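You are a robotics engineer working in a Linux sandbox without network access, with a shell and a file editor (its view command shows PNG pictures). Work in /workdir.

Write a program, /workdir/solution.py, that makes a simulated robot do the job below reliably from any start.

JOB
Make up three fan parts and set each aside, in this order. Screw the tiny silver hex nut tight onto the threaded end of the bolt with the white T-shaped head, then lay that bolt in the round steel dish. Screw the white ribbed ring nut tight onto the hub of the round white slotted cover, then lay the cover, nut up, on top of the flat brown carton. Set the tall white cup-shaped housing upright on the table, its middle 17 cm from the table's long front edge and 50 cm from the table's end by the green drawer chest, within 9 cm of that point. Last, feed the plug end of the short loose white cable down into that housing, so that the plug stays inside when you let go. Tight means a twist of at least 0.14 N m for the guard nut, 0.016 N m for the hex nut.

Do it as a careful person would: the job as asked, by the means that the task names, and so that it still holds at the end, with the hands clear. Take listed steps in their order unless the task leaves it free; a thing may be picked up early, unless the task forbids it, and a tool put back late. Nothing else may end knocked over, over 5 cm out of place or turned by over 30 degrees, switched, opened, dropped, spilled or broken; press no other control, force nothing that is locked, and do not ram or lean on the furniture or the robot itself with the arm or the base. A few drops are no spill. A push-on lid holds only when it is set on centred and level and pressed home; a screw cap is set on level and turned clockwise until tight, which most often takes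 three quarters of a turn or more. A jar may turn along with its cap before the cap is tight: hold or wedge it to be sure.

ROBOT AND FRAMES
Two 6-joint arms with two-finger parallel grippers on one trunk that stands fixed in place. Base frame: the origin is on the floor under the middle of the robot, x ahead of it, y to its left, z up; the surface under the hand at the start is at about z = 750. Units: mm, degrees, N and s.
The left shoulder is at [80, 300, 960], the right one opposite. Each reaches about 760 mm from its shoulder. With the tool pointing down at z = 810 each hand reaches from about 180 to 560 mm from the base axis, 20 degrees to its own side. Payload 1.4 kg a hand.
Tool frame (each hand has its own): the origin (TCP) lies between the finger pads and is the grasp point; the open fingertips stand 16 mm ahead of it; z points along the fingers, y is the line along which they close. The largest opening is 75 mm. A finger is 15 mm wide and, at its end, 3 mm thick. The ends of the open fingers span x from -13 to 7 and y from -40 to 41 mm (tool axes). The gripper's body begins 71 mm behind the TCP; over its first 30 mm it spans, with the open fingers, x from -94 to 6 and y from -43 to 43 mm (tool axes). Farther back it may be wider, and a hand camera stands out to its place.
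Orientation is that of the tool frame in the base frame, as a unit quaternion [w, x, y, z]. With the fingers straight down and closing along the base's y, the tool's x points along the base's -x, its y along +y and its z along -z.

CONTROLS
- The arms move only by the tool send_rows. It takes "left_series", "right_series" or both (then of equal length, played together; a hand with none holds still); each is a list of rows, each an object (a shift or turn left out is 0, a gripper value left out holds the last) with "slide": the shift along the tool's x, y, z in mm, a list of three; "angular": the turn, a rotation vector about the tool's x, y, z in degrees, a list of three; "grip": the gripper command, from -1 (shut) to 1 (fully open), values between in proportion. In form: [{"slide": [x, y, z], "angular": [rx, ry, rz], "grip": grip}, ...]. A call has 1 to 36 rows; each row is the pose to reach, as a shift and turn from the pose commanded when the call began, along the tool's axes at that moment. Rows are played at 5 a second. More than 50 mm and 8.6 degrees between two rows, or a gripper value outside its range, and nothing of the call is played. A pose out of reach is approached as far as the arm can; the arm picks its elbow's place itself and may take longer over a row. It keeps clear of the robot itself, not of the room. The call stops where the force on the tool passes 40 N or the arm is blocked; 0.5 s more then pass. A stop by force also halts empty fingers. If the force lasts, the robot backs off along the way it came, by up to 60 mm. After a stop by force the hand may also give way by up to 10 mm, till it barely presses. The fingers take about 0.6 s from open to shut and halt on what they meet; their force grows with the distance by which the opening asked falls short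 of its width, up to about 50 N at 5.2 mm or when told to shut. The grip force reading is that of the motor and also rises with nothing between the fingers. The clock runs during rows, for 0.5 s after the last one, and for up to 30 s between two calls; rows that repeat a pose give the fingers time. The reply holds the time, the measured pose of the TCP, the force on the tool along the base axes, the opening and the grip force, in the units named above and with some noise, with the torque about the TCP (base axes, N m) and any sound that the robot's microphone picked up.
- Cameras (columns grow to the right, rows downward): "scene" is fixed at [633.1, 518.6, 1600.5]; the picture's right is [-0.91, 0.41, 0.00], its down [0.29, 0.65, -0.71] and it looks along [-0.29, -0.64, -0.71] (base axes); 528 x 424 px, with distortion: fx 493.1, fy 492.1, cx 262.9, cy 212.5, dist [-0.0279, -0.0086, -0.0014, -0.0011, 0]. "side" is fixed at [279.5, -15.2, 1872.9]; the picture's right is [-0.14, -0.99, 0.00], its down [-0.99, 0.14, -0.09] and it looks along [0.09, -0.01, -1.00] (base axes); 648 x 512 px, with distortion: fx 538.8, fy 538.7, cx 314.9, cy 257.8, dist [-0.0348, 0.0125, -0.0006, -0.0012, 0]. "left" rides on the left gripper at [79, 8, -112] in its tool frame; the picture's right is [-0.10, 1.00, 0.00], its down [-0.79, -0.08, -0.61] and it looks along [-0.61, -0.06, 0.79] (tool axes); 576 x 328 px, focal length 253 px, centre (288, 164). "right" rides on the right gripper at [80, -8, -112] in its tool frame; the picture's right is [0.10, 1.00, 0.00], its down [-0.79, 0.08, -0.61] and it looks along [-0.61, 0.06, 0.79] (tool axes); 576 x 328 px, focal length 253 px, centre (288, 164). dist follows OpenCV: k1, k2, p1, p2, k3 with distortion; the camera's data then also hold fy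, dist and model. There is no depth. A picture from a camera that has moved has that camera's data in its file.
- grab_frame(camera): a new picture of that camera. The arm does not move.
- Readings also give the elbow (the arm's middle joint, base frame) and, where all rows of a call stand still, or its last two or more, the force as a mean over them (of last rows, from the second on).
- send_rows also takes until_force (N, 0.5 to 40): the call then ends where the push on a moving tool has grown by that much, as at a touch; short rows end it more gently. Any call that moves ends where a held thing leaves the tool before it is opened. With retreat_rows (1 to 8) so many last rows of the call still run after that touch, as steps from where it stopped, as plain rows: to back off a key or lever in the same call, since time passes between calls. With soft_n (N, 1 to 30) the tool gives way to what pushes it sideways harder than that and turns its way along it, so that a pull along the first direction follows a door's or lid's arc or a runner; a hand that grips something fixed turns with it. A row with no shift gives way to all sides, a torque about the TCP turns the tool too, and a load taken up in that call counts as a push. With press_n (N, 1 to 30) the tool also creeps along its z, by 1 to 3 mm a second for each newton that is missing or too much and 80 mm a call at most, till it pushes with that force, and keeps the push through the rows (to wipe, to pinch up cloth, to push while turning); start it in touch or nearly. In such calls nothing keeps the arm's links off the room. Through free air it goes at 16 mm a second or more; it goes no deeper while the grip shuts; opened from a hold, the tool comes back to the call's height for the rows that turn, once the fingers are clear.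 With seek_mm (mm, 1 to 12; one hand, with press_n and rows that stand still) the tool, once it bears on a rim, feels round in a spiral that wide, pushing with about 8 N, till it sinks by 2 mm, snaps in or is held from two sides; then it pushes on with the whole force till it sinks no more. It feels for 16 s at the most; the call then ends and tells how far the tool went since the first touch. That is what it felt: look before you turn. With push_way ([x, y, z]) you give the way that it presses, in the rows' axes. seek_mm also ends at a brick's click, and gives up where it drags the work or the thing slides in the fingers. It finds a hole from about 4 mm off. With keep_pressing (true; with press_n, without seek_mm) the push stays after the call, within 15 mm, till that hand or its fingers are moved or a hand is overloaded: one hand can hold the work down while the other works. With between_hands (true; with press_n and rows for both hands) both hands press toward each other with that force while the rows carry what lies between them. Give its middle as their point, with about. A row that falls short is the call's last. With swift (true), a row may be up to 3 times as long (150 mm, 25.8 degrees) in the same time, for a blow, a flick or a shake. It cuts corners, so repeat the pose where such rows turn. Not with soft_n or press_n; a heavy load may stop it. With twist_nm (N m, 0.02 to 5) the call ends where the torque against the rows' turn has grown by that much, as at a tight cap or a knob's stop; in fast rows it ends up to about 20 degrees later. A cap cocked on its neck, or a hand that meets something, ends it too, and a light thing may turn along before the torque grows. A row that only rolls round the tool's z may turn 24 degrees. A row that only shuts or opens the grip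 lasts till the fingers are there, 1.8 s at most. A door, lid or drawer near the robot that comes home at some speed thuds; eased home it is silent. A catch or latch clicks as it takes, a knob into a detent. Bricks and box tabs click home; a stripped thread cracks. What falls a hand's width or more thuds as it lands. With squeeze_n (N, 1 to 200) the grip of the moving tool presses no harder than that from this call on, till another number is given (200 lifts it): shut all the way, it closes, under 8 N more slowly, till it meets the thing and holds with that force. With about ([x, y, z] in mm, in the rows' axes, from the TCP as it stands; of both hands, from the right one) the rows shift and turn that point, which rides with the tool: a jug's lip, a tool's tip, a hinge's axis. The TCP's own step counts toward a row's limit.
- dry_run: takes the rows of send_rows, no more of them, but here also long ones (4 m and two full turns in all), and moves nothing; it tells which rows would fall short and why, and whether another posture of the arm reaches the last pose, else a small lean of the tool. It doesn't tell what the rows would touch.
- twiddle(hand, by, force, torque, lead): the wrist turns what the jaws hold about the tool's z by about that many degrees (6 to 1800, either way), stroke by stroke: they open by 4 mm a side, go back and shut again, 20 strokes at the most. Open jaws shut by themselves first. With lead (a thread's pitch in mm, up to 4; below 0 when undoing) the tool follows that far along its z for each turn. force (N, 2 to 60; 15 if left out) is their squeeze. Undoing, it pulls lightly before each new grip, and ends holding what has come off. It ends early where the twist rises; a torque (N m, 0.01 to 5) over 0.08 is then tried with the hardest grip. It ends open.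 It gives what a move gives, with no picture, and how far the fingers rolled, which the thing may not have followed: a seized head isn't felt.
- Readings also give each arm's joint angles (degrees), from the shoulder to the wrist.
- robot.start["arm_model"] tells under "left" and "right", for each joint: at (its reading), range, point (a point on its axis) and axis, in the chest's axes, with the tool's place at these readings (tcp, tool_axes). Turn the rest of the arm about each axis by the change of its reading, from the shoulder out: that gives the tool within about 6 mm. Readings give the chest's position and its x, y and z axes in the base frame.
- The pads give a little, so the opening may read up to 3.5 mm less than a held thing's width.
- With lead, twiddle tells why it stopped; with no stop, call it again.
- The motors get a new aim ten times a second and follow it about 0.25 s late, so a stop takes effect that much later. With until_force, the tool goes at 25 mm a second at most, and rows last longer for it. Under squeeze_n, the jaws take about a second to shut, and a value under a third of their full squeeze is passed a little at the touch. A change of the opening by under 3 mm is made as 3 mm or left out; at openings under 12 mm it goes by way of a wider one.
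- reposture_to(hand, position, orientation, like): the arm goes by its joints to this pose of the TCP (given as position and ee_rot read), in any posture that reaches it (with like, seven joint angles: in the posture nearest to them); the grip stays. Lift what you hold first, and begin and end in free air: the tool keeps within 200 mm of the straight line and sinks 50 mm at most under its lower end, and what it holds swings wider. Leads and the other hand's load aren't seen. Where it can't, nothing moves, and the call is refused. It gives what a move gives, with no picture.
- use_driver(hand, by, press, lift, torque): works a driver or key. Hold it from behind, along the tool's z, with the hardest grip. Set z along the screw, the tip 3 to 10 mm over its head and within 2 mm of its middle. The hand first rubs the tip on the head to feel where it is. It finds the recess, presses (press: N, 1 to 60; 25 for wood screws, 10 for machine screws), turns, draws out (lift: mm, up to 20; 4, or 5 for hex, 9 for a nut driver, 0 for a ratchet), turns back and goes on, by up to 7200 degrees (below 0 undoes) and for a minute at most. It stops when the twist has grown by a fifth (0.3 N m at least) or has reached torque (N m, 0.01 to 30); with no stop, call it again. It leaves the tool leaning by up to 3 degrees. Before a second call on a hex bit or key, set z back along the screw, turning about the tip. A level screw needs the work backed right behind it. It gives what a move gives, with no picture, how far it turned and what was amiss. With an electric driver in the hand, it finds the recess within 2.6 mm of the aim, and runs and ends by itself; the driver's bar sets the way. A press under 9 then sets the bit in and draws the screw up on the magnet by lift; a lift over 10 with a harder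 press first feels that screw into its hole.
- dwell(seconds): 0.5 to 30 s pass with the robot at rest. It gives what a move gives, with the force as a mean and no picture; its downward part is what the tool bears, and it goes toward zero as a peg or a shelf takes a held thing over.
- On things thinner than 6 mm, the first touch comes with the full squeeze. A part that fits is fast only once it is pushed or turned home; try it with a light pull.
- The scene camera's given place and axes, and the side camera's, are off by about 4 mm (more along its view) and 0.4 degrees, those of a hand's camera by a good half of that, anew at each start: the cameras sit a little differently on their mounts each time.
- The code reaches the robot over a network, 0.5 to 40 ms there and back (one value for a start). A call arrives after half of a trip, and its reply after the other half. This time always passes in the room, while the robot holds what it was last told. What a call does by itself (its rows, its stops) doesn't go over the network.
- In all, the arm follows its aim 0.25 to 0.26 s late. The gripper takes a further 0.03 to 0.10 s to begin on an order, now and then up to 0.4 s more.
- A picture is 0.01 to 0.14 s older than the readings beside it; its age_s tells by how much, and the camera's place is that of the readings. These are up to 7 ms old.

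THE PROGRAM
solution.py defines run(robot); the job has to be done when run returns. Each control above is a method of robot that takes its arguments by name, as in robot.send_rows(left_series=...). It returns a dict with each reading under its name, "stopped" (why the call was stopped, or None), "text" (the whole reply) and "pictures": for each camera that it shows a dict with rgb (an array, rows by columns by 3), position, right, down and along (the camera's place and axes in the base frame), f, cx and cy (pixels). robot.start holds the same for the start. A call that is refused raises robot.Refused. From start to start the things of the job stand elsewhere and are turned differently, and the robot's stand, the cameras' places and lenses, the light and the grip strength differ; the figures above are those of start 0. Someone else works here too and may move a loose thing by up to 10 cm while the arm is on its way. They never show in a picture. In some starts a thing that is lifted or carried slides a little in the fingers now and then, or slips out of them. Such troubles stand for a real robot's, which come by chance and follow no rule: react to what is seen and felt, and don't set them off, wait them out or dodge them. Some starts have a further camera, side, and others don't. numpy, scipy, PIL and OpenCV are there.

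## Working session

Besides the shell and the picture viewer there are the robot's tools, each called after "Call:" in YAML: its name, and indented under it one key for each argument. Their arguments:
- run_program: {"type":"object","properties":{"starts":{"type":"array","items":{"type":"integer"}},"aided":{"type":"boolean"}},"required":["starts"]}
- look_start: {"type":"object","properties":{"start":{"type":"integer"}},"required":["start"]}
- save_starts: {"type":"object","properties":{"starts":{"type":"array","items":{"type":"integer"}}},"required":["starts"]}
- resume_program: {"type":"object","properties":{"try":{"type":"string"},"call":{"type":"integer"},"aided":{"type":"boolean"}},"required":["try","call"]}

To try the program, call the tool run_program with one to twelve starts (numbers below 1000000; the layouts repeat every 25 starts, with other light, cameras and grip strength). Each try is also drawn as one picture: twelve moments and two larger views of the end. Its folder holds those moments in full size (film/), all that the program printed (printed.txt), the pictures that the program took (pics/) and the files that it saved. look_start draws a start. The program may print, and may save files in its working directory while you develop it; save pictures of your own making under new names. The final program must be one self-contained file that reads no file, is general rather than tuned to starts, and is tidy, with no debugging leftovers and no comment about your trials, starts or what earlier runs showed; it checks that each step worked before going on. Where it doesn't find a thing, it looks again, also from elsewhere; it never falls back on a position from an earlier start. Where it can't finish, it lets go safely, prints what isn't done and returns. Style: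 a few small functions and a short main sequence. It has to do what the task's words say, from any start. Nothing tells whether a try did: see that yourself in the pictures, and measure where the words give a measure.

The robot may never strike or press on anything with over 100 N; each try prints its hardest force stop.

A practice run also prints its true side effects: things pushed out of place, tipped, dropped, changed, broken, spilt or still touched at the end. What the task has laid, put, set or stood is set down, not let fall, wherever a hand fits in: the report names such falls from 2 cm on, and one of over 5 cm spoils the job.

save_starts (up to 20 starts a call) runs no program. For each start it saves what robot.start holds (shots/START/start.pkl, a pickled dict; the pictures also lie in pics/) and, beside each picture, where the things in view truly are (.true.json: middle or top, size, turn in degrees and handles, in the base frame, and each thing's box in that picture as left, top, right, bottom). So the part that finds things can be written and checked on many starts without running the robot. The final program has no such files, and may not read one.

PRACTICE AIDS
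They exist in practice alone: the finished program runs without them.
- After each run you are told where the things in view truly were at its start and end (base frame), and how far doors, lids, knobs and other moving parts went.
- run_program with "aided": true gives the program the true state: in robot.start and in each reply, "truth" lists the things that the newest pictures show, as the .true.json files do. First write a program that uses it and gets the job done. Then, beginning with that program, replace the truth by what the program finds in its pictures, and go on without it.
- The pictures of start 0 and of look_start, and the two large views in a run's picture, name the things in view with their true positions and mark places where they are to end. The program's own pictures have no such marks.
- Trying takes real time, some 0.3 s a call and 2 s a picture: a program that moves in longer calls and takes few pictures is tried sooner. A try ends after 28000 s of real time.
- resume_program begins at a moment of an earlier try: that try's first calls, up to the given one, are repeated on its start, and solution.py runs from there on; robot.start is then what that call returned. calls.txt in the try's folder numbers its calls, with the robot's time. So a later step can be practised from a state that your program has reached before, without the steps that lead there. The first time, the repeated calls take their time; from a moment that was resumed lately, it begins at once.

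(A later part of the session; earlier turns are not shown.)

View /workdir/v/a.png

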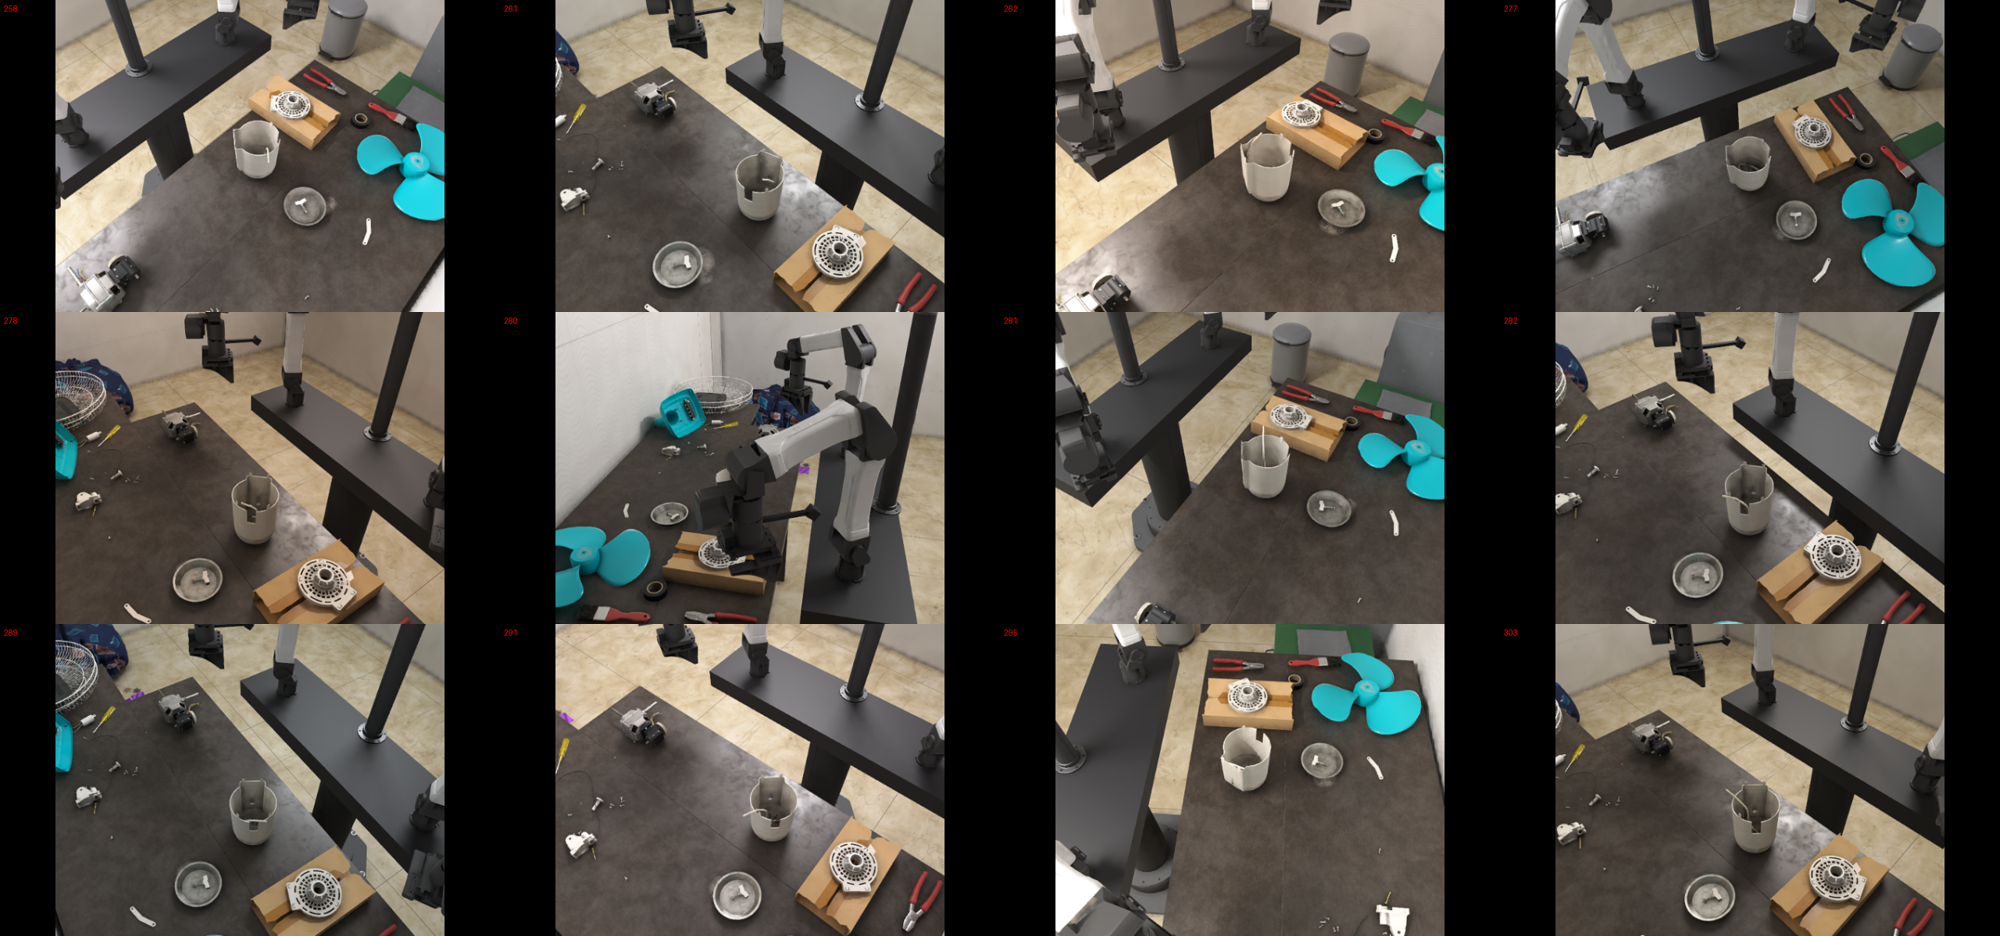

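```bash
cd /workdir; python3 -m py_compile solution.py && echo compiles; grep -nE "truth|open\(|pickle|imwrite|imread|np\.save|np\.load|DEV|\.json|trial|TODO" solution.py; echo ---; grep -nE "^(import|from) " solution.py; echo ---; tail -n 45 solution.py
```

```text
compiles
---
9:from collections import namedtuple
10:from itertools import combinations, cycle, islice, product
12:import cv2
13:import numpy as np
14:from scipy.ndimage import uniform_filter1d
15:from scipy.optimize import least_squares
16:from scipy.spatial.distance import cdist
17:from scipy.spatial.transform import Rotation
---
def let_go(bench):
    """The last resort: lower what a hand still holds until it rests on something, and open the fingers."""
    for arm in bench.arms:
        if arm.load:
            height, arm.load = arm.aimed[2, 3] - arm.load.grasp[2, 3], None
            try:
                arm.glide(shifted(arm.aimed, -height * UP), 5)
            finally:
                back_off(arm)


def succeeds(action, bench):
    """Whether an action gets through; if not, say why."""
    try:
        action(bench)
        return True
    except (Trouble, bench.robot.Refused, ValueError, LookupError, cv2.error) as trouble:
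        print(f"{action.__name__}: {trouble}")
        return False


def attempt(step, bench, tries=8):
    for count in range(tries):
        bench.setbacks = count
        if succeeds(step, bench):
            return True
        if not any(succeeds(remedy, bench) for remedy in (recover, recover, recover, let_go, let_go)):
            break
    return False


STEPS = {fit_hex_nut: "screw the hex nut onto the bolt", lay_bolt_in_dish: "lay the bolt in the dish",
         fit_ring_nut: "screw the ring nut onto the cover", lay_cover_on_carton: "lay the cover on the carton",
         stand_housing: "stand the housing at its place", feed_cable: "feed the plug into the housing"}


def run(robot):
    bench = Bench(robot)
    left_to_do = dict(STEPS)
    if attempt(Bench.survey, bench, 2):
        for step in STEPS:
            if not attempt(step, bench):
                break
            del left_to_do[step]
    print("Not done: " + "; ".join(left_to_do.values()) if left_to_do else "The job is done.")
```

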